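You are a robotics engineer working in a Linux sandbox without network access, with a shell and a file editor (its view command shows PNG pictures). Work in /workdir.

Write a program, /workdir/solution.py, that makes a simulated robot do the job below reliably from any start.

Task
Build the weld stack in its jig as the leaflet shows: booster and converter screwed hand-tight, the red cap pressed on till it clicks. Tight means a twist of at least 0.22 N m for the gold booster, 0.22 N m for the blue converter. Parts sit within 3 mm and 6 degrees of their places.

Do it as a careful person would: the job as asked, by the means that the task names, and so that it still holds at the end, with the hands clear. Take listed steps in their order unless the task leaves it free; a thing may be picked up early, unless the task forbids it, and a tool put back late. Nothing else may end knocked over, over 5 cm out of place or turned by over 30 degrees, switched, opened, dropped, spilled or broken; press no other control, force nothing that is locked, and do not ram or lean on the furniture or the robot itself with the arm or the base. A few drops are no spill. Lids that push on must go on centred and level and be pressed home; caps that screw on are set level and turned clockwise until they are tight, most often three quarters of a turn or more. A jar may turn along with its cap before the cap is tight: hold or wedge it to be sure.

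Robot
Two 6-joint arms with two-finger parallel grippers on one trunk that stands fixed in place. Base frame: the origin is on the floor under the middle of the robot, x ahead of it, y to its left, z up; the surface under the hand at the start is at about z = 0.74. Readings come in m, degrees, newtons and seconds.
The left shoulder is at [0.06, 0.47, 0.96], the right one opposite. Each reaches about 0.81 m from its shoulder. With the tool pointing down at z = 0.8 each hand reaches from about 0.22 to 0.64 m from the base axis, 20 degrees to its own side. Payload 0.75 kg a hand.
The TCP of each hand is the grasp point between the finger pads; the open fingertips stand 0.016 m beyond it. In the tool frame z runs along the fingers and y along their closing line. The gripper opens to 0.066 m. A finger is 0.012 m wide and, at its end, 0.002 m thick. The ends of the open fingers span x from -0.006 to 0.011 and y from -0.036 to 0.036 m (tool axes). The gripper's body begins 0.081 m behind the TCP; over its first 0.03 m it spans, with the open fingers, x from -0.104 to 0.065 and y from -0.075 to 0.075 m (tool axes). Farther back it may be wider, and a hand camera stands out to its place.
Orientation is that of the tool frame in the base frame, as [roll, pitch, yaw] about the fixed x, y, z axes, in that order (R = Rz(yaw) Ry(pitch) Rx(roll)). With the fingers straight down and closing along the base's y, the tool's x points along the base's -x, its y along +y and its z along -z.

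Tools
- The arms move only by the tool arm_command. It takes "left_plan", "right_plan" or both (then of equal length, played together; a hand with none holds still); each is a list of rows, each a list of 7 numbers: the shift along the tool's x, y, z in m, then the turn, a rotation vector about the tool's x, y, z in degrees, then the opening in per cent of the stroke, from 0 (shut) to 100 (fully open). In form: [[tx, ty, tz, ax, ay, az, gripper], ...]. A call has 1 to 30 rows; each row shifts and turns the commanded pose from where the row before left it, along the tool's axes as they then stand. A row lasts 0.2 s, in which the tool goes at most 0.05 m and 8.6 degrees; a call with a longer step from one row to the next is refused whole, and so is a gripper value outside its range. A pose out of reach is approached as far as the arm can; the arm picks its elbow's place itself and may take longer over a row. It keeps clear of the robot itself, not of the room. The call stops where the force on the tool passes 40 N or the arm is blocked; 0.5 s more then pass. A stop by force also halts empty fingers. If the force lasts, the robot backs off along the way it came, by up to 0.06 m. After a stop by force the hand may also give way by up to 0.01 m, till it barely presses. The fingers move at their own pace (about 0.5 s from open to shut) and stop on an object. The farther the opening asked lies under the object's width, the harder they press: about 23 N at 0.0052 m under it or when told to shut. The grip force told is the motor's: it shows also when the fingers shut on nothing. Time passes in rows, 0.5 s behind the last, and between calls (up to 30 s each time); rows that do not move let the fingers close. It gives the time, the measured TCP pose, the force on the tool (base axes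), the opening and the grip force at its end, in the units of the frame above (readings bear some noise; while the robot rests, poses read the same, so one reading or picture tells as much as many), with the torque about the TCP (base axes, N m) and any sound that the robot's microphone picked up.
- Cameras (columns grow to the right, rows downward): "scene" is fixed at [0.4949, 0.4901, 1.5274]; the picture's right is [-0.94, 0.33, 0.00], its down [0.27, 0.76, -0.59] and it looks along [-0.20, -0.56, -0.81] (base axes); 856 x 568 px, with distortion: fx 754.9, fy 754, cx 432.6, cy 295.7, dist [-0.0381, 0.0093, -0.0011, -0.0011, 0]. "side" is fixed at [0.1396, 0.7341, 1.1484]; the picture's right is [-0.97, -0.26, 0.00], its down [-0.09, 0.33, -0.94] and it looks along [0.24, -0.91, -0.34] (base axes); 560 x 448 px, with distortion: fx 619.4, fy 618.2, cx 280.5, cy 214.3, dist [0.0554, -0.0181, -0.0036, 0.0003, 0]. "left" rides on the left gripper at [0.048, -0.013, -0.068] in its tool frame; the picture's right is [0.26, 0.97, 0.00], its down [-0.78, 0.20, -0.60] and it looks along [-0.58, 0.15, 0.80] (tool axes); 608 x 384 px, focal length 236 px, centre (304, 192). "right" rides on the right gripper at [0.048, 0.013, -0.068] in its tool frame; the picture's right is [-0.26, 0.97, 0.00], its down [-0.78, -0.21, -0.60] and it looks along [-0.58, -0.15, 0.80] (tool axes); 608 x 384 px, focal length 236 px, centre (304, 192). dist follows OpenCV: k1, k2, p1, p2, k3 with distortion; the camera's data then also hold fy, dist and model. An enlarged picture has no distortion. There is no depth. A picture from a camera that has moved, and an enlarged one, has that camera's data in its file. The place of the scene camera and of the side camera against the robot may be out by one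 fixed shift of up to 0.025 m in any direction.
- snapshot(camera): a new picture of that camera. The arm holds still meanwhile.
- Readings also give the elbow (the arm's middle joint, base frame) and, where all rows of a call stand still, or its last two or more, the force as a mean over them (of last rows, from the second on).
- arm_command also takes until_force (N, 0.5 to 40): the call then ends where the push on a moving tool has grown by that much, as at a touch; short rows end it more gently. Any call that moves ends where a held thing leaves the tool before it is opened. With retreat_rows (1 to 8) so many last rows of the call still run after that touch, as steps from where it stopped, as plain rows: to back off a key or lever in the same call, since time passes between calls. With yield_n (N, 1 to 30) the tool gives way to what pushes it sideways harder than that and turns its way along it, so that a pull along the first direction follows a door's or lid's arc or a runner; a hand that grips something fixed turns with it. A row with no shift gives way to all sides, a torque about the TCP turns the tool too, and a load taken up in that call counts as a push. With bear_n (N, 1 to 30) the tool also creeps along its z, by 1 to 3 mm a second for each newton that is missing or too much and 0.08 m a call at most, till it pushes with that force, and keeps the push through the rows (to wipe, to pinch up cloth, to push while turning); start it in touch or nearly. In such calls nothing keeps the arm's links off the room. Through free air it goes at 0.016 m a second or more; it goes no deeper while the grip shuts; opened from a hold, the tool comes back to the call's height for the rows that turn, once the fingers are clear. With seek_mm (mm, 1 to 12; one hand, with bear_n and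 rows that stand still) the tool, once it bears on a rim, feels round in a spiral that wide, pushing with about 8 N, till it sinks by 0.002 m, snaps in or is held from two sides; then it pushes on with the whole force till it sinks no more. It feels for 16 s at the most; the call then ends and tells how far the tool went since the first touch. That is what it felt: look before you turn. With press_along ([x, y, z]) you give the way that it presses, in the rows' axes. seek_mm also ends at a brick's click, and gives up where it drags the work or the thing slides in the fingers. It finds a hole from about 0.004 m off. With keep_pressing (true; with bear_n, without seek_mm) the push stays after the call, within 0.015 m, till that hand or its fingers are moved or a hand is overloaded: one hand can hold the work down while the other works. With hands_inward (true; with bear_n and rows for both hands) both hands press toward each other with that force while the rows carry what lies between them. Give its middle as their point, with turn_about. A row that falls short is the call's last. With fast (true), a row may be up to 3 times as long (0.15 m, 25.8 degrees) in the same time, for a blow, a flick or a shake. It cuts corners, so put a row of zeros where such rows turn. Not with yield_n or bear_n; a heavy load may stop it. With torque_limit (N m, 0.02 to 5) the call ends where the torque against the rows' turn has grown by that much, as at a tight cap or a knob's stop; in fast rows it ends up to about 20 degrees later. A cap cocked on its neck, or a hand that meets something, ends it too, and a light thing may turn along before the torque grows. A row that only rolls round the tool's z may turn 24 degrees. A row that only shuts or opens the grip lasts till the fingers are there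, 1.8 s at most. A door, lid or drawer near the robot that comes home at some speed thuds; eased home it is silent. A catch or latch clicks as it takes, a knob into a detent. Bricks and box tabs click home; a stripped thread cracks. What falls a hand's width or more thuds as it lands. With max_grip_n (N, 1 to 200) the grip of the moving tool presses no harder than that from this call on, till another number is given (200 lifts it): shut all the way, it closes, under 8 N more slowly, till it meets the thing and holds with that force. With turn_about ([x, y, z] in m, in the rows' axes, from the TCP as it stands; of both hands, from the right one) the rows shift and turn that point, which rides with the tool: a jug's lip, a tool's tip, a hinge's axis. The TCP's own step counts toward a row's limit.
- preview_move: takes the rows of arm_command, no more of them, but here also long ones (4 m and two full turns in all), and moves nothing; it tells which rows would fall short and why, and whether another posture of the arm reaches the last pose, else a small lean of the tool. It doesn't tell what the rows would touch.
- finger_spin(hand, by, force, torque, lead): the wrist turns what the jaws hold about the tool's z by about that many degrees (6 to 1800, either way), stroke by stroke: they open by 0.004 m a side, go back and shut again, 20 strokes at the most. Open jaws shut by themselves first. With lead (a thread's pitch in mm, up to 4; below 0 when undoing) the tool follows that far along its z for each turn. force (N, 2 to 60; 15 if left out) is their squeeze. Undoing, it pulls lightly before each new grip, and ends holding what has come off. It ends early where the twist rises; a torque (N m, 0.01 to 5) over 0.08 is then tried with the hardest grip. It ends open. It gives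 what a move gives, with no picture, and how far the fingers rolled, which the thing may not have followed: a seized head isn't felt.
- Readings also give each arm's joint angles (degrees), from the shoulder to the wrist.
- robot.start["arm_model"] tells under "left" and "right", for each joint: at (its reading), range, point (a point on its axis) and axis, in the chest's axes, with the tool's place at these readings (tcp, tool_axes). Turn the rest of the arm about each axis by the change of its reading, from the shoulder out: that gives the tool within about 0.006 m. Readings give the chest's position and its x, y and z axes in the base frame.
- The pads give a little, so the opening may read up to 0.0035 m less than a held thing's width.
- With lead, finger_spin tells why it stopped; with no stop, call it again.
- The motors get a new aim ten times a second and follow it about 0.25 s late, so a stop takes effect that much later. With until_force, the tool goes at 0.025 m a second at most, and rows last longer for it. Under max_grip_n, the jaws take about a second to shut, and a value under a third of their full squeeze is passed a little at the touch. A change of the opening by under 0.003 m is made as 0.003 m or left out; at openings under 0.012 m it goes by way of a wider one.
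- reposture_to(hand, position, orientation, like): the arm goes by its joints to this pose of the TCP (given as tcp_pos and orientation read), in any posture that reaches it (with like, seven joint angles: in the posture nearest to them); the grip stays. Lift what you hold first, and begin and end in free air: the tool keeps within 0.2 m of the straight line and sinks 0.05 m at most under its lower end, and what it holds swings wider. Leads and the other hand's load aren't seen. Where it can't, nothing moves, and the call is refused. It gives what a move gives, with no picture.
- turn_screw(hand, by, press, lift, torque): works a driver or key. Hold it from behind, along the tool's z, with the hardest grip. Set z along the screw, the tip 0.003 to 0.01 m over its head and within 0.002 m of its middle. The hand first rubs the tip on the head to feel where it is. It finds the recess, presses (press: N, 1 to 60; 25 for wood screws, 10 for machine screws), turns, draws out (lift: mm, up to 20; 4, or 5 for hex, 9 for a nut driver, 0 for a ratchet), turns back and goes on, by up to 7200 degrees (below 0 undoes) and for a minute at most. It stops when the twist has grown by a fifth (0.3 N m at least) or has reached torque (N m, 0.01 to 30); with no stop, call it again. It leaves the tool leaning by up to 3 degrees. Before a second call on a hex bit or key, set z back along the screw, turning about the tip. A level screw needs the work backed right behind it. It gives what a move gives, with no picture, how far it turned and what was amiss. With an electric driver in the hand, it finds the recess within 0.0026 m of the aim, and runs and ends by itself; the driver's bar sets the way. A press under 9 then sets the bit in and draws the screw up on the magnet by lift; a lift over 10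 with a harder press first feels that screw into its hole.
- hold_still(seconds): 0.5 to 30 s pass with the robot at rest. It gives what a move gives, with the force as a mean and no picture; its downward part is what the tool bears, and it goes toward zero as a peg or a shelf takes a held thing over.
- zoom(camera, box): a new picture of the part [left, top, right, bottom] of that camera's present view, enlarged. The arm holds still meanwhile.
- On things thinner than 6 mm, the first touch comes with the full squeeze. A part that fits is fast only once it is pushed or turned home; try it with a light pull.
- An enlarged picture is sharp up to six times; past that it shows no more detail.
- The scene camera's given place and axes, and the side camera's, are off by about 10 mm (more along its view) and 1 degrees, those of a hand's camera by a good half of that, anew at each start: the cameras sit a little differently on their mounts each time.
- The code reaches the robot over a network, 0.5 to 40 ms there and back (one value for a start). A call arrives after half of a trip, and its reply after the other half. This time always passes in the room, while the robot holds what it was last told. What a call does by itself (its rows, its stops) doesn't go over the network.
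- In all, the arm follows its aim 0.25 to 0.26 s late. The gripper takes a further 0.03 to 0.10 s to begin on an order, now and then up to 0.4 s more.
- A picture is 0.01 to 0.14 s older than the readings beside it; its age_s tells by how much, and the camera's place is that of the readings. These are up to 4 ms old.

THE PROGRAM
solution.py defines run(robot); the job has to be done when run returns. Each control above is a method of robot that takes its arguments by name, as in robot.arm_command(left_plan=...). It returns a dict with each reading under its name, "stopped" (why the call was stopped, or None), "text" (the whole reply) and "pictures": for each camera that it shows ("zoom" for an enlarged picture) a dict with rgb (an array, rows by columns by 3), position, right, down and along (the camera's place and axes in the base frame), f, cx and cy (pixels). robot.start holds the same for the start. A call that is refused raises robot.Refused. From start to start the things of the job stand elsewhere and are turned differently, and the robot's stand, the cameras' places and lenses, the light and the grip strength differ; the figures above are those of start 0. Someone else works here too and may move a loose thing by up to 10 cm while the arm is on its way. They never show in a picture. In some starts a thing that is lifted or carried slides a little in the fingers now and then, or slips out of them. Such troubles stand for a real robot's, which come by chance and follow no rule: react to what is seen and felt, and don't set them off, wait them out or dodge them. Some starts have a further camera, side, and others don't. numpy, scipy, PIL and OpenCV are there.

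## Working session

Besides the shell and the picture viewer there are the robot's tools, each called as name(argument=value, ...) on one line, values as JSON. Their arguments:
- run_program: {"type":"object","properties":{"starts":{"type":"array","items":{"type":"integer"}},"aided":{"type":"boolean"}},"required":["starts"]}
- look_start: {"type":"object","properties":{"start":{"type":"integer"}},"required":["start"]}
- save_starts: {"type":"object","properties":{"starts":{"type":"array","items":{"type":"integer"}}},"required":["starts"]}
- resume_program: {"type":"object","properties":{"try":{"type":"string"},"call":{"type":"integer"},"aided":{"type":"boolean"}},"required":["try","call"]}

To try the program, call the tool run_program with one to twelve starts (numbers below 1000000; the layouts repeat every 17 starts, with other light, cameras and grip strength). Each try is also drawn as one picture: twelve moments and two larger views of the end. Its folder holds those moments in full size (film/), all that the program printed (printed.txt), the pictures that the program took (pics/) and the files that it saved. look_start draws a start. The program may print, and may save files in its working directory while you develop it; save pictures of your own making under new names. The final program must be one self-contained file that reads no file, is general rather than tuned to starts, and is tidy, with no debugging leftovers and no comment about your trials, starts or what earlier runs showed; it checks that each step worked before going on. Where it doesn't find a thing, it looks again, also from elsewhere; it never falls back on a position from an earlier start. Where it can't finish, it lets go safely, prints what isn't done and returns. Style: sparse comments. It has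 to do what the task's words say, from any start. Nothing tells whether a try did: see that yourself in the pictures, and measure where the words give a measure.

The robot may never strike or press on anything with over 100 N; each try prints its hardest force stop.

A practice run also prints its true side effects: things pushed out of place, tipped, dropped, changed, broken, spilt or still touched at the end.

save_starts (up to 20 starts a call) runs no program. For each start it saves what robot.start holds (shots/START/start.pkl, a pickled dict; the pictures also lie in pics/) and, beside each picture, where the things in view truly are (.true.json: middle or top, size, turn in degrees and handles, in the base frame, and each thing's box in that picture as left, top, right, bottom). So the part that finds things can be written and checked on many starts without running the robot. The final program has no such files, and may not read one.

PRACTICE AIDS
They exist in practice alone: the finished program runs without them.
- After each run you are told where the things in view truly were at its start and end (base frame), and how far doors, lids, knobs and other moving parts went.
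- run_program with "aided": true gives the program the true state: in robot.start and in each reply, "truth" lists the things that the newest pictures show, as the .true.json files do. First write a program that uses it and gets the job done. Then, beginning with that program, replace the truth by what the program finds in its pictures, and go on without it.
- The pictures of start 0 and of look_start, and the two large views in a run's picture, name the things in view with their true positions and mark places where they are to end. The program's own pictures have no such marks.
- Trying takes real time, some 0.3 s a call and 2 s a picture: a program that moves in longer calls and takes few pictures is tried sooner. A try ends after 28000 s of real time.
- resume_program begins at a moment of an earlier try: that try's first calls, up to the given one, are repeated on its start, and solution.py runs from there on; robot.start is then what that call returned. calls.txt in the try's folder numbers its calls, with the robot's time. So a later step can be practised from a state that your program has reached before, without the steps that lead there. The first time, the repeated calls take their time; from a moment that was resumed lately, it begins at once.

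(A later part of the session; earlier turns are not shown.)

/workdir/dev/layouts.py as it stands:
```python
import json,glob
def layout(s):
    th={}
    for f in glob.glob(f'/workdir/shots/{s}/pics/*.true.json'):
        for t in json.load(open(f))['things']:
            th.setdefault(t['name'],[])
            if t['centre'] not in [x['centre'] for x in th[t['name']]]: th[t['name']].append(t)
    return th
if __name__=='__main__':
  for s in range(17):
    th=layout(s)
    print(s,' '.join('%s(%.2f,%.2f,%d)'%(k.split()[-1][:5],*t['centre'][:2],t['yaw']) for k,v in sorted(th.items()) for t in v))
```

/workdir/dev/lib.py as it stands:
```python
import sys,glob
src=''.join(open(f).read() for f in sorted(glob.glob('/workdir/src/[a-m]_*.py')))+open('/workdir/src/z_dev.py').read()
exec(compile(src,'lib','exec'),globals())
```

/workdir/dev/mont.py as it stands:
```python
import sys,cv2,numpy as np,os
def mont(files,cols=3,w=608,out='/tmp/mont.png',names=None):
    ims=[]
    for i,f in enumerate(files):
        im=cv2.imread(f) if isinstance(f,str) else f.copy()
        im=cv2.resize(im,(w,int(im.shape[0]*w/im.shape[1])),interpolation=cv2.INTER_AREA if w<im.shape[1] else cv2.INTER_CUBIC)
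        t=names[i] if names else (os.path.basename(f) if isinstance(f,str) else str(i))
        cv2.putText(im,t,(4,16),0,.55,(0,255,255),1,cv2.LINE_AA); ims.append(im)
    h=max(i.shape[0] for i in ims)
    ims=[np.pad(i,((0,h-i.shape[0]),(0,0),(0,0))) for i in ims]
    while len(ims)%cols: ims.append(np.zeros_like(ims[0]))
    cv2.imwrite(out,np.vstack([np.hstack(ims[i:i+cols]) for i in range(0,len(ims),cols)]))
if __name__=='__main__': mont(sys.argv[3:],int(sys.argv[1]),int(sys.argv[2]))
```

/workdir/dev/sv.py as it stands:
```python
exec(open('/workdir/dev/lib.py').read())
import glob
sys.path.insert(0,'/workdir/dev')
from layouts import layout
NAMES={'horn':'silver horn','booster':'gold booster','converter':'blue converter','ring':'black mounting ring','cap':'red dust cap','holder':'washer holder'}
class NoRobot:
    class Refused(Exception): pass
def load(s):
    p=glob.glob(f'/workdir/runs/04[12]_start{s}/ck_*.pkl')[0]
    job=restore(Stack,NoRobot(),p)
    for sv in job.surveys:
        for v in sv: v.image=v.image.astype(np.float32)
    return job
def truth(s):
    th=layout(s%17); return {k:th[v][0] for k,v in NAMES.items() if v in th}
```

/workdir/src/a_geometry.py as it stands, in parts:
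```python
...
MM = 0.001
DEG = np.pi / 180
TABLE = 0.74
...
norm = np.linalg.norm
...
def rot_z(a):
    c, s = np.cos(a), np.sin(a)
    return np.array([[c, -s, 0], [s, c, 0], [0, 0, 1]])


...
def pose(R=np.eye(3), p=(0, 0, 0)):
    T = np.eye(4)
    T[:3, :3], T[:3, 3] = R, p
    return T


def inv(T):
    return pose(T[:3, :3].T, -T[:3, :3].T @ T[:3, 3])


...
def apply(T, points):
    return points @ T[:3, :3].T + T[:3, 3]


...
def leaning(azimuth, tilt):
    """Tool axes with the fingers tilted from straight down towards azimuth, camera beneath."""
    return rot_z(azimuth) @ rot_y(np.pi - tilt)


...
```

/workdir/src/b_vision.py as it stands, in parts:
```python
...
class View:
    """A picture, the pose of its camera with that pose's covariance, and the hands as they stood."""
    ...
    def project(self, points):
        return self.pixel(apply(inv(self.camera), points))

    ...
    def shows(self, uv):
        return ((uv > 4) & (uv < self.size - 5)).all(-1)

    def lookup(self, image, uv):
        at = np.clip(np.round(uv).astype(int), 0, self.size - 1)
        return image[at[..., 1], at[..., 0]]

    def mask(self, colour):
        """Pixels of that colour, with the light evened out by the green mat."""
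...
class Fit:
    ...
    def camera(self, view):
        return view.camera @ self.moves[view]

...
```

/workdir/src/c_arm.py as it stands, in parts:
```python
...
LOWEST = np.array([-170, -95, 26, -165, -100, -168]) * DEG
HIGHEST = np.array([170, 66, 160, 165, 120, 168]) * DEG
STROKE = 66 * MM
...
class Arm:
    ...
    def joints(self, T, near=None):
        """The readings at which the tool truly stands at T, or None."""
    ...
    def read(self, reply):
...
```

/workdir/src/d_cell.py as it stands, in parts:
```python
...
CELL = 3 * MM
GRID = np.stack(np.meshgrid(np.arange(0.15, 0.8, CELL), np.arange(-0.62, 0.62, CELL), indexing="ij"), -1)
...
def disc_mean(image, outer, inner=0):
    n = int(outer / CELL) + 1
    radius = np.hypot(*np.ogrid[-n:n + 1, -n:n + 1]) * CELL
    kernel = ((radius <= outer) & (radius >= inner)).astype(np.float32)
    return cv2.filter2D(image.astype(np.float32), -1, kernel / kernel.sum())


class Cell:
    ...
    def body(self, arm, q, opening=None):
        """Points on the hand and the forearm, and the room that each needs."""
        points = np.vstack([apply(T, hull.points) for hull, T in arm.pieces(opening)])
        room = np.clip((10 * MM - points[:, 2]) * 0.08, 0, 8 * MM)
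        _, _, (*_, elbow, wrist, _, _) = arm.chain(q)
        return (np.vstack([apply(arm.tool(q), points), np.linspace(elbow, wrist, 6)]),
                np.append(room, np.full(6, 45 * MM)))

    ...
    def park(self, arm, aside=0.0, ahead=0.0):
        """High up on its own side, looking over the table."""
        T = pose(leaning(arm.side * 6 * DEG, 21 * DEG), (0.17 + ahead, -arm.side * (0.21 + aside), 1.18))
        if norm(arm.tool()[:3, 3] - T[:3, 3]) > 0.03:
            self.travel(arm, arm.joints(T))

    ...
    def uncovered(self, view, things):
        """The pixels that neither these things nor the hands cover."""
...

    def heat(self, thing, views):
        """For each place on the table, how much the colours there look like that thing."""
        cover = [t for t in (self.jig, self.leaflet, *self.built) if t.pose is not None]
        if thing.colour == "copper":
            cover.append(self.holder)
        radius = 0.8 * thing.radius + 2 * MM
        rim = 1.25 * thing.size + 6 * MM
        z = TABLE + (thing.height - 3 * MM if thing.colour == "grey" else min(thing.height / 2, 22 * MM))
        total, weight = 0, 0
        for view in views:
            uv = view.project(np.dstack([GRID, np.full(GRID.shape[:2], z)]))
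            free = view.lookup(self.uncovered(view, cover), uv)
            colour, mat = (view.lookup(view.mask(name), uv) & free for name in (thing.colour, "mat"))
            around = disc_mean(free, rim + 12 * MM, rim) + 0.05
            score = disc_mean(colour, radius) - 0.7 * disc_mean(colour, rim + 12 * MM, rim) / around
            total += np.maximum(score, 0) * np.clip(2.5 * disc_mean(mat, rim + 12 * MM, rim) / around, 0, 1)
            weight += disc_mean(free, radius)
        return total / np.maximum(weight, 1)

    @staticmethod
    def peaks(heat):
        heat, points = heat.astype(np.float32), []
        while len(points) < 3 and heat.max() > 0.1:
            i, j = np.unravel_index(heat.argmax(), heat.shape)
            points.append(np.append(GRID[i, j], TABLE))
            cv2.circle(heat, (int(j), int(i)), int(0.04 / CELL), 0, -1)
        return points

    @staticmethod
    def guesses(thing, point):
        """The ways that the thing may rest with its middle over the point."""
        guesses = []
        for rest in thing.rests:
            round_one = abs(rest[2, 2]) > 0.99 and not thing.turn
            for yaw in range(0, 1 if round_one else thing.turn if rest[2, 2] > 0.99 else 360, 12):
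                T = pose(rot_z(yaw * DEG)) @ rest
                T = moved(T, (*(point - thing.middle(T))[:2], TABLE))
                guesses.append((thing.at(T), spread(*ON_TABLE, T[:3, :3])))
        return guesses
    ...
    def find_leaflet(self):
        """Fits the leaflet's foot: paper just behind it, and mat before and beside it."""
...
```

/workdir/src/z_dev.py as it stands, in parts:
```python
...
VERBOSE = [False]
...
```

View /tmp/mont.png

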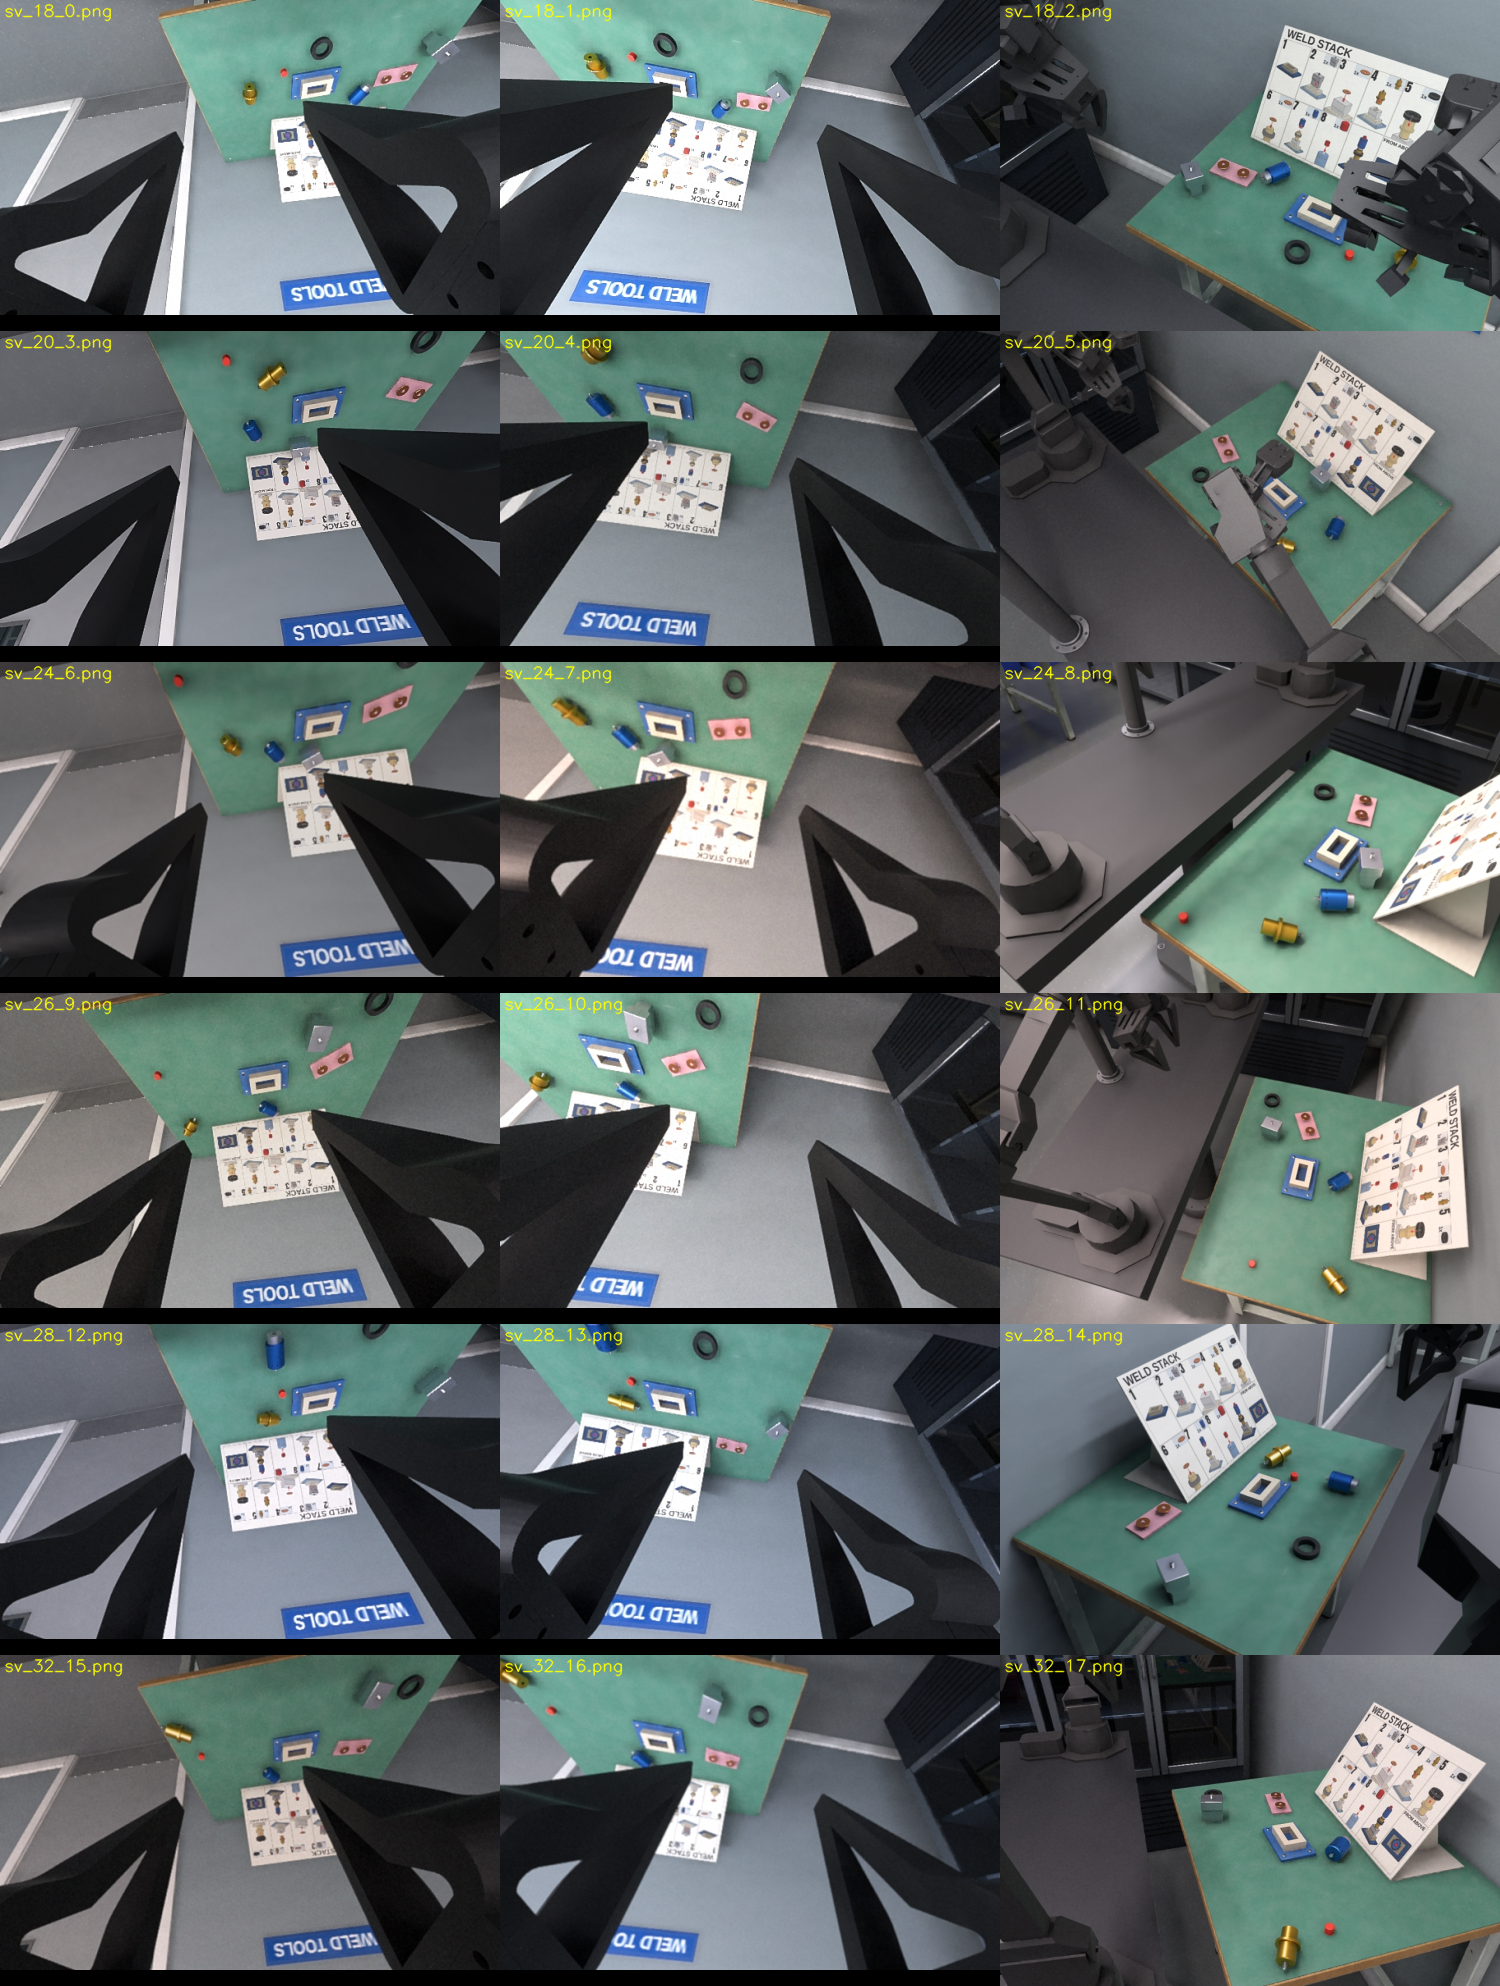

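```bash
cd /workdir && python3 dev/mont.py 4 400 runs/041_start17/dbg/0015_0_find.png runs/041_start18/dbg/0015_0_find.png runs/041_start28/dbg/001[58]_0_find.png runs/041_start26/dbg/0015_0_find.png runs/042_start32/dbg/00[123]?_0_find.png runs/042_start32/dbg/0065_0_find.png
```

```text
(no output)
```

View /tmp/mont.png

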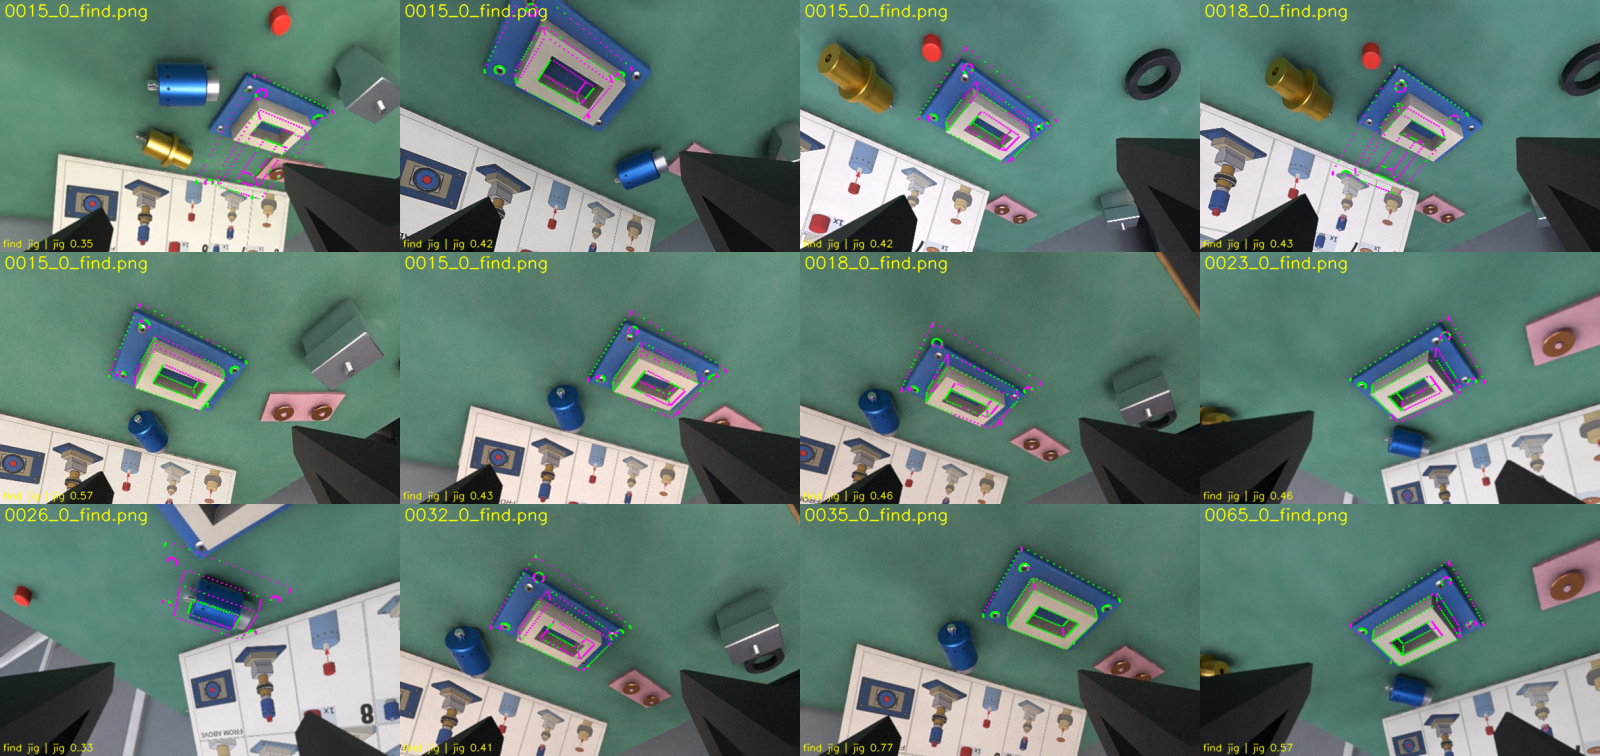

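```bash
cd /workdir && python3 - <<'EOF'
exec(open('/workdir/dev/sv.py').read())
jobs={s:load(s) for s in range(17,34)}
print([round(a.lens[0]) for j in jobs.values() for a in j.arms])
# table polygons
for s,job in jobs.items():
    seen=0
    for sv in job.surveys:
      for v in sv:
        uv=v.project(np.dstack([GRID,np.full(GRID.shape[:2],TABLE)]))
        seen=seen+(v.lookup(v.mask('mat'),uv)&v.shows(uv))
    m=cv2.morphologyEx((seen>1).astype(np.uint8),cv2.MORPH_OPEN,np.ones((7,7)))
    P=GRID[m>0]; print(s,P.min(0).round(2),P.max(0).round(2),end=' | ')
job=jobs[17]; arm=job.arms[0]; arm.calibration*=0; arm.opening=STROKE
G=np.array([(x,y,TABLE+0.02) for x in np.arange(0.21,0.67,0.02) for y in np.arange(-0.5,0.501,0.025)])
def cover(p):
    x,y,z,yaw,tilt,roll=p
    T=pose(leaning(yaw*DEG,tilt*DEG)@rot_z(roll*DEG),(x,y,z)); q=arm.joints(T)
    if q is None or np.minimum(q-LOWEST,HIGHEST-q).min()<12*DEG or abs(q[4])<20*DEG: return -9,None
    arm.q=q
    pts,_=job.body(arm,q)
    if pts[:,0].max()>0.26 or pts[:,1].max()>-0.09: return -9,None
    out=0
    for f in (225,265):
        v=View(dict(rgb=np.zeros((384,608,3)),f=f,cx=304,cy=192),arm.camera(),None,[arm],arm)
        uv=v.project(G); ok=(v.lookup(job.uncovered(v,[]),uv)&(uv>12).all(1)&(uv<v.size-12).all(1)).reshape(-1,41)
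        w=np.exp(-(G[:,1].reshape(-1,41)/0.5)**2)
        out+=((ok|ok[:,::-1])*w).sum()/w.sum()+0.3*((ok&ok[:,::-1])*w).sum()/w.sum()
    return out/2,ok
p=np.array([0.17,-0.21,1.18,6,21,0.]); best,ok=cover(p); print('\nnow',best)
rng=np.random.default_rng(0)
for i in range(1500):
    t=p+rng.normal(size=6)*np.array([.03,.03,.03,10,5,12])*rng.choice([0.3,1,2])
    c,o=cover(t)
    if c>best: best,p,ok=c,t,o
print(best,p,arm.joints(pose(leaning(p[3]*DEG,p[4]*DEG)@rot_z(p[5]*DEG),p[:3]))/DEG)
for r in (ok*1+ok[:,::-1]*1)[::2]: print(''.join(' .#'[k] for k in r))
EOF
```

```text
[236, 236, 236, 236, 236, 236, 236, 236, 236, 236, 236, 236, 236, 236, 236, 236, 236, 236, 236, 236, 236, 236, 236, 236, 236, 236, 236, 236, 236, 236, 236, 236, 236, 236]
17 [ 0.23 -0.38] [0.8  0.36] | 18 [ 0.27 -0.38] [0.8  0.35] | 19 [ 0.23 -0.48] [0.8  0.25] | 20 [ 0.23 -0.38] [0.8  0.36] | 21 [ 0.28 -0.33] [0.8  0.41] | 22 [ 0.18 -0.38] [0.8  0.36] | 23 [ 0.24 -0.38] [0.8  0.36] | 24 [ 0.18 -0.38] [0.8  0.36] | 25 [ 0.24 -0.52] [0.8  0.21] | 26 [ 0.23 -0.53] [0.8  0.21] | 27 [ 0.23 -0.48] [0.8  0.26] | 28 [ 0.23 -0.38] [0.8  0.35] | 29 [ 0.23 -0.38] [0.8  0.35] | 30 [ 0.25 -0.48] [0.8  0.25] | 31 [ 0.23 -0.37] [0.8  0.36] | 32 [ 0.29 -0.42] [0.8  0.31] | 33 [ 0.15 -0.43] [0.8  0.31] | 
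now 0.9874540018407478
1.2998479068404918 [ -0.0709  -0.3201   0.9997 -16.8297  38.9831 -78.7544] [143.4297  -4.996  116.3239 -12.7446 105.5959  82.1797]
.#######################################.
#########################################
#########################################
#########################################
#########################################
#########################################
#########################################
#########################################
#########################################
#########################################
#########################################
#########################################
```

```bash
cd /workdir && python3 - <<'EOF'
exec(open('/workdir/dev/sv.py').read())
job=load(17); arm=job.arms[0]; arm.calibration*=0; arm.opening=STROKE
G=np.array([(x,y,TABLE+0.02) for x in np.arange(0.21,0.69,0.02) for y in np.arange(-0.5,0.501,0.025)])
def cover(p):
    x,y,z,yaw,tilt,roll=p
    T=pose(leaning(yaw*DEG,tilt*DEG)@rot_z(roll*DEG),(x,y,z)); q=arm.joints(T)
    if q is None or np.minimum(q-LOWEST,HIGHEST-q).min()<15*DEG or abs(q[4])<20*DEG or abs(q[5])>110*DEG: return -9,None
    arm.q=q
    pts,_=job.body(arm,q)
    if pts[:,0].max()>0.24 or pts[:,1].max()>-0.13 or pts[:,2].min()<1.08: return -9,None
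    v=View(dict(rgb=np.zeros((384,608,3)),f=236,cx=304,cy=192),arm.camera(),None,[arm],arm)
    uv=v.project(G); ok=(v.lookup(job.uncovered(v,[]),uv)&(uv>14).all(1)&(uv<v.size-14).all(1))
    d=v.camera[:3,3]-G; cosz=apply(inv(v.camera),G)[:,2]/norm(d,axis=1)
    res=(ok*np.minimum(np.sqrt(d[:,2]/norm(d,axis=1)**3)/1.6,1)).reshape(-1,41)
    w=np.exp(-(G[:,1].reshape(-1,41)/0.5)**2)
    return (np.maximum(res,res[:,::-1])**.5*w).sum()/w.sum()+0.4*(np.minimum(res,res[:,::-1])**.5*w).sum()/w.sum(),ok.reshape(-1,41)
rng=np.random.default_rng(0)
for roll in (0,-60,60):
    p=np.array([0.15,-0.25,1.18,6,21,roll]); best,ok=cover(p); print('\nnow',best)
    for i in range(1200):
        t=p+rng.normal(size=6)*np.array([.03,.03,.03,10,5,12])*rng.choice([0.3,1,2])
        c,o=cover(t)
        if c>best: best,p,ok=c,t,o
    print(best,p,arm.joints(pose(leaning(p[3]*DEG,p[4]*DEG)@rot_z(p[5]*DEG),p[:3]))/DEG)
    for r in (ok*1+ok[:,::-1]*1)[::3]: print(''.join(' .#'[k] for k in r))
EOF
```

```text
now -9
1.1844130668675774 [ 0.1394 -0.1745  1.2502 61.3716 25.9831 42.4005] [ 80.2847 -16.5725  73.1639  -8.2567  98.5679  58.2809]
......#############################......
..#####################################..
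.#######################################.
#########################################
#########################################
##....#############################....##
.....######..###############..######.....
....##........#############........##....

now -9
1.2097946610824895 [  0.1767  -0.2976   1.144  -15.3561  12.7583 -88.7187] [ 68.0479 -28.1169 101.4376 -13.1156 104.8109  -8.8887]
......#############################......
.....###############################.....
....#################################....
..#####################################..
.#######################################.
#########################################
#########################################
############....#########....############

now -9
1.1881927358315085 [ 0.1283 -0.1897  1.2537 58.6232 27.2001 40.2834] [ 84.1363 -19.6153  75.3856 -11.5033  99.1625  61.4275]
...###################################...
.#######################################.
#########################################
#########################################
#########################################
#########################################
.....###############################.....
....###......###############......###....
```

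```bash
cd /workdir && python3 - <<'EOF'
def sub(path, old, new, count=1):
    s=open(path).read()
    assert old in s, (path, old)
    open(path,'w').write(s.replace(old,new,count))
p='/workdir/src/d_cell.py'
sub(p,'''        T = pose(leaning(arm.side * 6 * DEG, 21 * DEG), (0.17 + ahead, -arm.side * (0.21 + aside), 1.18))
''','''        R = leaning(arm.side * 58 * DEG, 27 * DEG) @ rot_z(arm.side * 40 * DEG)
        T = pose(R, (0.13 + ahead, -arm.side * (0.2 + aside), 1.25))
''')
sub(p,'''        total, weight = 0, 0
        for view in views:
            uv = view.project(np.dstack([GRID, np.full(GRID.shape[:2], z)]))
            free = view.lookup(self.uncovered(view, cover), uv)
''','''        total, weight, top = 0, 0, self.table_top(views)
        for view in views:
            uv = view.project(np.dstack([GRID, np.full(GRID.shape[:2], z)]))
            free = view.lookup(self.uncovered(view, cover), uv)
''')
sub(p,'''        return total / np.maximum(weight, 1)
''','''        return total / np.maximum(weight, 1) * (disc_mean(top, 25 * MM) > 0.97)
''')
sub(p,'''    def heat(self, thing, views):''','''    @staticmethod
    def table_top(views):
        """The places within the outline of the mat."""
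        points = np.dstack([GRID, np.full(GRID.shape[:2], TABLE)])
        mat = [view.lookup(view.mask("mat"), uv) & view.shows(uv) for view in views for uv in [view.project(points)]]
        mat = cv2.morphologyEx(np.any(mat, 0).astype(np.uint8), cv2.MORPH_OPEN, np.ones((9, 9)))
        outlines = cv2.findContours(mat, cv2.RETR_EXTERNAL, cv2.CHAIN_APPROX_SIMPLE)[0]
        if not outlines:
            return mat
        return cv2.fillConvexPoly(mat * 0, cv2.convexHull(max(outlines, key=cv2.contourArea)), 1)

    def heat(self, thing, views):''')
EOF
cat > dev/ev_heat.py <<'EOF'
exec(open('/workdir/dev/sv.py').read())
VERBOSE[0]=None
for s in range(17,34):
    job=load(s); tr=truth(s); out=[]
    job.overview=job.surveys[0]; job.find_leaflet()
    for name in ('holder','ring','horn','cap','booster','converter'):
        if name not in tr: out.append(name+' -'); continue
        thing=getattr(job,name); res=''
        for sv in job.surveys:
            h=job.heat(thing,sv); P=job.peaks(h); d=[norm(p[:2]-tr[name]['centre'][:2]) for p in P]
            k=[i for i,x in enumerate(d) if x<0.028]
            res+=str(k[0]) if k else 'X'
            if sv is job.surveys[0]: first='%.2f/%2.0f'%(h.max(),d[k[0]]*1000 if k else 0)
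        out.append(f'{name[:4]} {res} {first}')
    print(s,' | '.join(out))
EOF
python3 dev/ev_heat.py
```

```text
17 hold 0X0 0.62/22 | ring 0X0 0.50/ 2 | horn 0X0 0.84/ 3 | cap 0X0 0.93/ 3 | boos 000 0.70/17 | conv 000 0.97/10
18 hold 000 0.51/ 9 | ring 000 0.53/ 4 | horn X10 0.89/ 0 | cap 000 0.93/ 9 | boos 000 0.86/11 | conv 000 1.00/10
19 hold 000 0.50/10 | ring 002 0.52/ 6 | horn 001 0.74/ 5 | cap 000 0.92/ 4 | boos 00X 0.96/ 3 | conv 000 0.94/ 2
20 hold 000 0.53/ 5 | ring 0X0 0.51/ 4 | horn 1XX 0.44/26 | cap 0X0 0.50/ 1 | boos 0X0 0.99/ 6 | conv 000 1.00/ 7
21 hold 000 0.54/ 7 | ring 010 0.66/ 3 | horn X01 0.86/ 0 | cap 000 0.92/ 5 | boos 000 0.96/16 | conv 000 0.91/17
22 hold 000 0.54/ 6 | ring 022 0.60/ 6 | horn 000 0.74/ 9 | cap 000 0.97/ 7 | boos 000 0.97/ 4 | conv 000 1.00/ 8
23 hold 000 0.49/ 8 | ring 000 0.56/ 7 | horn 021 0.66/13 | cap 000 0.90/ 4 | boos 000 1.00/ 5 | conv 000 0.99/ 4
24 hold 000 0.53/ 9 | ring 000 0.60/ 4 | horn 000 0.82/14 | cap 000 0.93/ 4 | boos 000 0.99/ 6 | conv 000 1.00/ 7
25 hold 000 0.45/ 4 | ring 000 0.53/ 4 | horn 010 0.72/ 8 | cap 000 0.98/ 2 | boos 010 0.66/ 7 | conv 000 0.94/13
26 hold 000 0.50/ 4 | ring 000 0.52/ 3 | horn 010 0.76/ 9 | cap 000 0.88/ 5 | boos 000 0.84/11 | conv 000 0.99/ 2
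27 hold 000 0.59/22 | ring 000 0.55/ 4 | horn 021 0.74/ 7 | cap 000 0.94/ 0 | boos 000 0.67/ 7 | conv 000 1.00/ 4
28 holder - | ring 000 0.54/ 9 | horn 0X1 0.66/ 6 | cap 000 0.94/ 8 | boos 000 0.81/ 3 | conv 000 1.00/ 6
29 hold 000 0.59/19 | ring 000 0.59/ 1 | horn 022 0.72/18 | cap 000 0.97/ 5 | boos 000 0.89/ 7 | conv 000 0.98/ 8
30 hold 000 0.55/ 6 | ring 000 0.61/ 4 | horn 0X0 0.79/ 9 | cap 000 0.91/ 4 | boos 0X0 0.93/ 5 | conv 000 0.89/ 9
31 hold 000 0.53/ 1 | ring 000 0.53/ 5 | horn 000 0.75/12 | cap 000 0.95/ 4 | boos 000 0.92/ 6 | conv 000 1.00/ 6
32 hold 000 0.57/ 5 | ring 000 0.65/ 3 | horn 200 0.86/13 | cap 000 0.98/ 4 | boos 000 0.78/11 | conv 000 1.00/ 8
33 hold 000 0.50/ 4 | ring 100 0.83/ 5 | horn 000 0.63/ 7 | cap 000 0.90/ 3 | boos 000 0.88/ 7 | conv 000 1.00/12
```

```bash
cd /workdir && python3 - <<'EOF'
p='/workdir/src/d_cell.py'
s=open(p).read()
a=s.index('    def heat(self, thing, views):'); b=s.index('    @staticmethod\n    def peaks')
s=s[:a]+'''    def heat(self, thing, views, others=()):
        """For each place on the table, how much the colours there look like that thing."""
        cover = [t for t in (self.jig, self.leaflet, *self.built, *others) if t.pose is not None and t is not thing]
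        radius = 0.8 * thing.radius + 2 * MM if thing is not self.horn else 20 * MM
        rim = 1.25 * thing.size + 6 * MM
        z = TABLE + (64 * MM if thing is self.horn else min(thing.height / 2, 22 * MM))
        total, weight, top = 0, 0, self.table_top(views)
        for view in views:
            eye = view.camera[:3, 3]
            uv = view.project(np.dstack([GRID, np.full(GRID.shape[:2], z)]))
            behind = (eye[:2] + (GRID - eye[:2]) * (eye[2] - TABLE) / (eye[2] - z) - GRID[0, 0]) / CELL
            free = view.lookup(self.uncovered(view, cover), uv)
            free &= cv2.remap(top, behind[..., ::-1].astype(np.float32), None, cv2.INTER_NEAREST) > 0
            colour = view.lookup(view.mask(thing.colour), uv) & free
            around = disc_mean(colour, rim + 12 * MM, rim) / (disc_mean(free, rim + 12 * MM, rim) + 0.05)
            total += np.maximum(disc_mean(colour, radius) - 0.7 * around, 0)
            weight += disc_mean(free, radius)
        return total / (weight + 0.5)

'''+s[b:]
s=s.replace("while len(points) < 3 and heat.max() > 0.1:","while len(points) < 4 and heat.max() > 0.08:")
open(p,'w').write(s)
EOF
sed -i "s/first='%.2f\/%2.0f'%(h.max(),d\[k\[0\]\]\*1000 if k else 0)/first='%.2f,%.2f\/%2.0f'%(*([h[tuple(np.round((p[:2]-GRID[0,0])\/CELL).astype(int))] for p in P]+[0,0])[:2],d[k[0]]*1000 if k else 0)/" dev/ev_heat.py; python3 dev/ev_heat.py
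```

```text
17 hold 0X0 0.47,0.37/16 | ring 0X0 0.43,0.28/ 4 | horn 0X0 0.80,0.51/ 5 | cap 0X0 0.74,0.23/ 3 | boos 000 0.60,0.24/17 | conv 000 0.83,0.22/10
18 hold 000 0.43,0.29/ 9 | ring 110 0.45,0.45/ 4 | horn 000 0.81,0.43/14 | cap 000 0.80,0.09/ 9 | boos 000 0.71,0.19/11 | conv 000 0.86,0.31/10
19 hold 000 0.43,0.30/10 | ring 002 0.44,0.21/ 6 | horn 000 0.83,0.40/ 4 | cap 000 0.79,0.12/ 4 | boos 00X 0.82,0.19/ 3 | conv 000 0.81,0.23/ 2
20 hold 000 0.45,0.31/ 5 | ring 0X0 0.43,0.36/ 4 | horn 000 0.55,0.44/17 | cap 0X0 0.40,0.24/ 1 | boos 000 0.79,0.27/ 6 | conv 000 0.86,0.38/ 7
21 hold 000 0.47,0.29/ 7 | ring 010 0.53,0.30/ 3 | horn 000 0.85,0.31/ 7 | cap 000 0.79,0.17/ 5 | boos 000 0.80,0.42/16 | conv 000 0.78,0.42/17
22 hold 000 0.46,0.32/ 6 | ring 000 0.52,0.33/ 6 | horn 000 0.86,0.52/11 | cap 000 0.83,0.19/ 7 | boos 000 0.83,0.19/ 4 | conv 000 0.85,0.20/ 8
23 hold 000 0.42,0.28/ 8 | ring 000 0.48,0.26/ 7 | horn 000 0.84,0.28/ 6 | cap 000 0.77,0.10/ 4 | boos 000 0.82,0.29/ 4 | conv 000 0.85,0.27/ 4
24 hold 000 0.45,0.29/ 9 | ring 000 0.48,0.41/ 4 | horn 000 0.72,0.58/ 8 | cap 000 0.74,0.11/ 4 | boos 000 0.85,0.21/ 6 | conv 000 0.86,0.37/ 7
25 hold 000 0.39,0.25/ 4 | ring 000 0.45,0.27/ 4 | horn 000 0.85,0.38/ 7 | cap 000 0.79,0.11/ 2 | boos 000 0.56,0.15/ 3 | conv 000 0.76,0.16/13
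26 hold 000 0.43,0.27/ 4 | ring 000 0.44,0.28/ 3 | horn 000 0.85,0.40/12 | cap 000 0.70,0.09/ 5 | boos 000 0.72,0.32/11 | conv 000 0.85,0.27/ 2
27 hold 000 0.48,0.36/16 | ring 000 0.47,0.11/ 4 | horn 000 0.86,0.45/ 5 | cap 000 0.81,0.16/ 0 | boos 000 0.58,0.16/ 7 | conv 000 0.80,0.15/ 4
28 holder - | ring 000 0.45,0.23/ 9 | horn 000 0.79,0.44/16 | cap 000 0.81,0.37/ 8 | boos 000 0.70,0.38/ 3 | conv 000 0.86,0.25/ 6
29 hold 000 0.49,0.40/13 | ring 000 0.49,0.27/ 1 | horn 000 0.85,0.26/10 | cap 000 0.83,0.21/ 5 | boos 000 0.73,0.24/10 | conv 000 0.84,0.28/ 8
30 hold 000 0.44,0.29/ 6 | ring 000 0.49,0.16/ 4 | horn 000 0.79,0.39/12 | cap 000 0.73,0.16/ 4 | boos 0X0 0.69,0.23/ 5 | conv 000 0.71,0.28/12
31 hold 000 0.45,0.30/ 1 | ring 000 0.45,0.17/ 5 | horn 000 0.86,0.29/ 1 | cap 000 0.76,0.16/ 4 | boos 000 0.74,0.36/ 6 | conv 000 0.81,0.31/ 6
32 hold 000 0.49,0.31/ 5 | ring 000 0.56,0.21/ 3 | horn 000 0.86,0.27/ 4 | cap 000 0.84,0.40/ 4 | boos 000 0.67,0.27/11 | conv 000 0.86,0.57/ 8
33 hold 000 0.43,0.27/ 4 | ring 000 0.46,0.41/ 5 | horn 000 0.82,0.34/ 5 | cap 000 0.77,0.12/ 3 | boos 000 0.72,0.18/ 7 | conv 000 0.86,0.16/12
```

```bash
cd /workdir && ls runs/040_start4/*.pkl; grep -n "restage\|Trouble\|bring\|CHECK" runs/040_start4/printed.txt | head -12 | cut -c1-200; python3 dev/mont.py 3 520 runs/040_start4/film/0[2468]*.png runs/040_start4/film/11*.png runs/040_start4/dbg/1768_0_scene.png
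```

```text
runs/040_start4/ck_354.pkl
runs/040_start4/ck_427.pkl
runs/040_start4/ck_68.pkl
24:[68 79s] CHECKPOINT calibrated 68
50:Trouble: the horn isn't to be seen
58:[207 241s] bring horn 2.0 left 25 0
81:[354 426s] CHECKPOINT horn placed 354
83:[360 432s] bring first washer 0.74 left 25 0
94:[427 520s] CHECKPOINT first washer placed 427
96:[433 525s] restage booster 8.46 left -116 0 [0.3346 0.065  0.7685] [-0.8984  0.3886 -0.2045]
99:Trouble: the booster isn't between the fingers
101:[470 575s] restage booster 8.63 left -116 0 [0.3346 0.065  0.7685] [-0.8984  0.3886 -0.2045]
107:[537 664s] restage booster 3.67 left -104 0 [0.3346 0.065  0.7685] [-0.8984  0.3886 -0.2045]
113:[594 734s] restage booster 3.66 left -104 0 [0.3346 0.065  0.7685] [-0.8984  0.3886 -0.2045]
119:[651 804s] restage booster 3.66 left -104 0 [0.3346 0.065  0.7685] [-0.8984  0.3886 -0.2045]
```

View /tmp/mont.png

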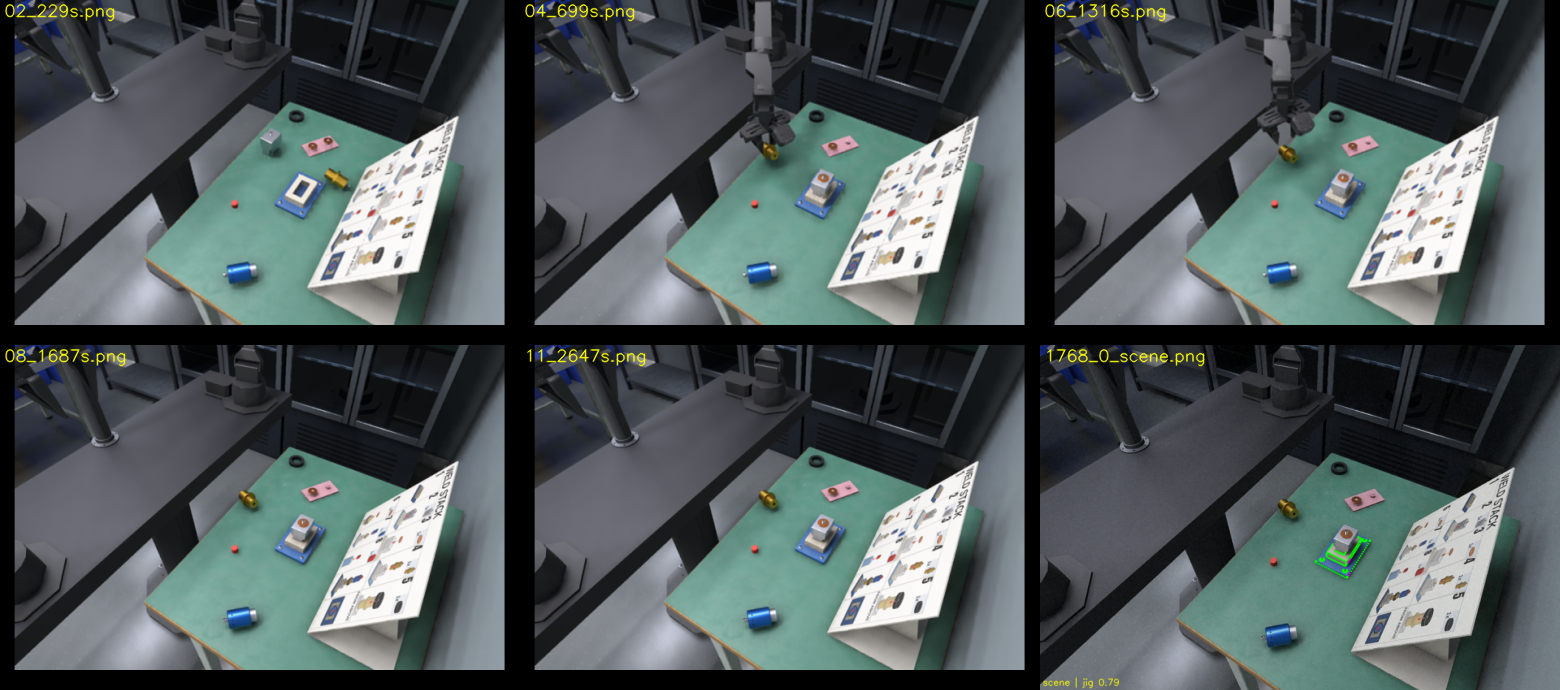

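```bash
cd /workdir && sed -n 58,107p runs/040_start4/printed.txt | cut -c1-160; grep booster runs/040_start4/truth.txt | head -8; grep -n "^4[4-7][0-9]" runs/040_start4/calls.txt | head -3 | cut -c1-300; head -3 runs/040_start4/calls.txt | cut -c1-300; python3 dev/mont.py 3 520 runs/040_start4/dbg/04[3-9]*.png
```

```text
[207 241s] bring horn 2.0 left 25 0
[212 248s] before horn | horn 0.65
[230 272s] short 0.4 miss [-1.4  1.1 -0.4 -0.5 -0.4  0.4]
[238 282s] held horn | jig 0.73 horn 0.65
[238 282s] in hand moved [ 0.6  0.2 -0.4  0.2 -0.2 -0.2]
[249 297s] at [-1.   1.  21.1] [-3.15  2.55 -2.31]
[254 301s] held horn | jig 0.73 horn 0.65
[254 301s] in hand moved [-0.1 -0.1 -0.2 -0.  -0.   0.1]
[267 318s] at [-1.2  0.3 20.8] [-1.39  1.22 -2.15]
[274 324s] held horn | jig 0.73 horn 0.65
[274 324s] in hand moved [-0.1 -0.   0.   0.  -0.  -0.2]
[288 342s] at [-1.5  0.2 21.2] [-3.43  2.23 -2.71]
[293 346s] held horn | jig 0.71 horn 0.64
[293 346s] in hand moved [ 0.   0.1  0.  -0.   0.   0.2]
[307 365s] at [-1.4  0.8 20.7] [-4.97  3.98 -2.69]
[312 369s] held horn | jig 0.73 horn 0.65
[312 369s] in hand moved [ 0.  -0.1 -0.1 -0.  -0.   0. ]
[326 389s] at [-0.8  0.7 20.9] [-2.29  2.09 -2.32]
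[326 389s] at [-0.8  0.7 20.9] [-2.29  2.09 -2.32]
[344 413s] at [-0.1 -0.4  0.2] [-0.32  1.76  1.61]
[344 413s] at [-0.1 -0.4  0.2] [-0.32  1.76  1.61]
[354 426s] gauge horn | jig 0.77 horn 0.74 ; jig 0.65 horn 0.69
[354 426s] measured [-0.29 -0.66  0.03] lean 0.3 [0.5079 0.0391 0.7882]
[354 426s] CHECKPOINT horn placed 354
[360 432s] scene | jig 0.78
[360 432s] bring first washer 0.74 left 25 0
[364 436s] before first washer | first washer 0.64
[381 459s] short 0.0 miss [-0.6 -0.5 -0.   0.6  0.1 -0.1]
[389 468s] held first washer | jig 0.17 first washer 0.76 horn 0.71
[389 468s] in hand moved [-0.6 -1.1 -0.2 -0.4 -0.4  0.2]
[405 490s] at [-0.3  0.4 13. ] [-1.01  0.59  1.05]
[405 490s] at [-0.3  0.4 13. ] [-1.01  0.59  1.05]
[418 508s] at [ 0.2 -0.4  3.6] [-1.2   0.94  5.13]
[418 508s] at [ 0.2 -0.4  3.6] [-1.2   0.94  5.13]
[427 520s] gauge first washer | jig 0.77 first washer 0.74 horn 0.68 ; jig 0.70 first washer 0.70 horn 0.72
[427 520s] measured [ 0.43  0.12 -0.26] lean 1.4 [0.5088 0.0397 0.8144]
[427 520s] CHECKPOINT first washer placed 427
[433 525s] scene | jig 0.78
[433 525s] restage booster 8.46 left -116 0 [0.3346 0.065  0.7685] [-0.8984  0.3886 -0.2045]
[437 531s] before booster | booster 0.67
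[454 554s] short -0.4 miss [ 0.3  0.2  0.4 -0.2  0.5  0.2]
Trouble: the booster isn't between the fingers
[470 575s] scene | jig 0.78
[470 575s] restage booster 8.63 left -116 0 [0.3346 0.065  0.7685] [-0.8984  0.3886 -0.2045]
[474 581s] before booster | booster 0.70
[494 609s] short 0.3 miss [ 1.1  0.6 -0.3 -0.6  0.7 -0.1]
[505 622s] held booster | booster 0.71
[505 622s] in hand moved [-2.5  0.2 -0.9  0.   2.3 -0.1]
[537 664s] scene | jig 0.78
[537 664s] restage booster 3.67 left -104 0 [0.3346 0.065  0.7685] [-0.8984  0.3886 -0.2045]
[1] gold booster (0.586, 0.13, 0.761) -3.0 101
[456] gold booster (0.586, 0.13, 0.761) -2.0 101
[461] gold booster (0.586, 0.13, 0.762) -2.0 101
[462] gold booster (0.586, 0.133, 0.761) 26.0 101
[496] gold booster (0.584, 0.133, 0.762) 39.0 99
[497] gold booster (0.584, 0.133, 0.762) 40.0 99
[498] gold booster (0.584, 0.132, 0.801) 41.0 98
[499] gold booster (0.596, 0.124, 0.878) 73.0 92
440:440 535.1 s arm_command
441:441 536.2 s arm_command
442:442 537.4 s arm_command
1 0.8 s reposture_to
2 1.7 s arm_command
3 3.4 s reposture_to
```

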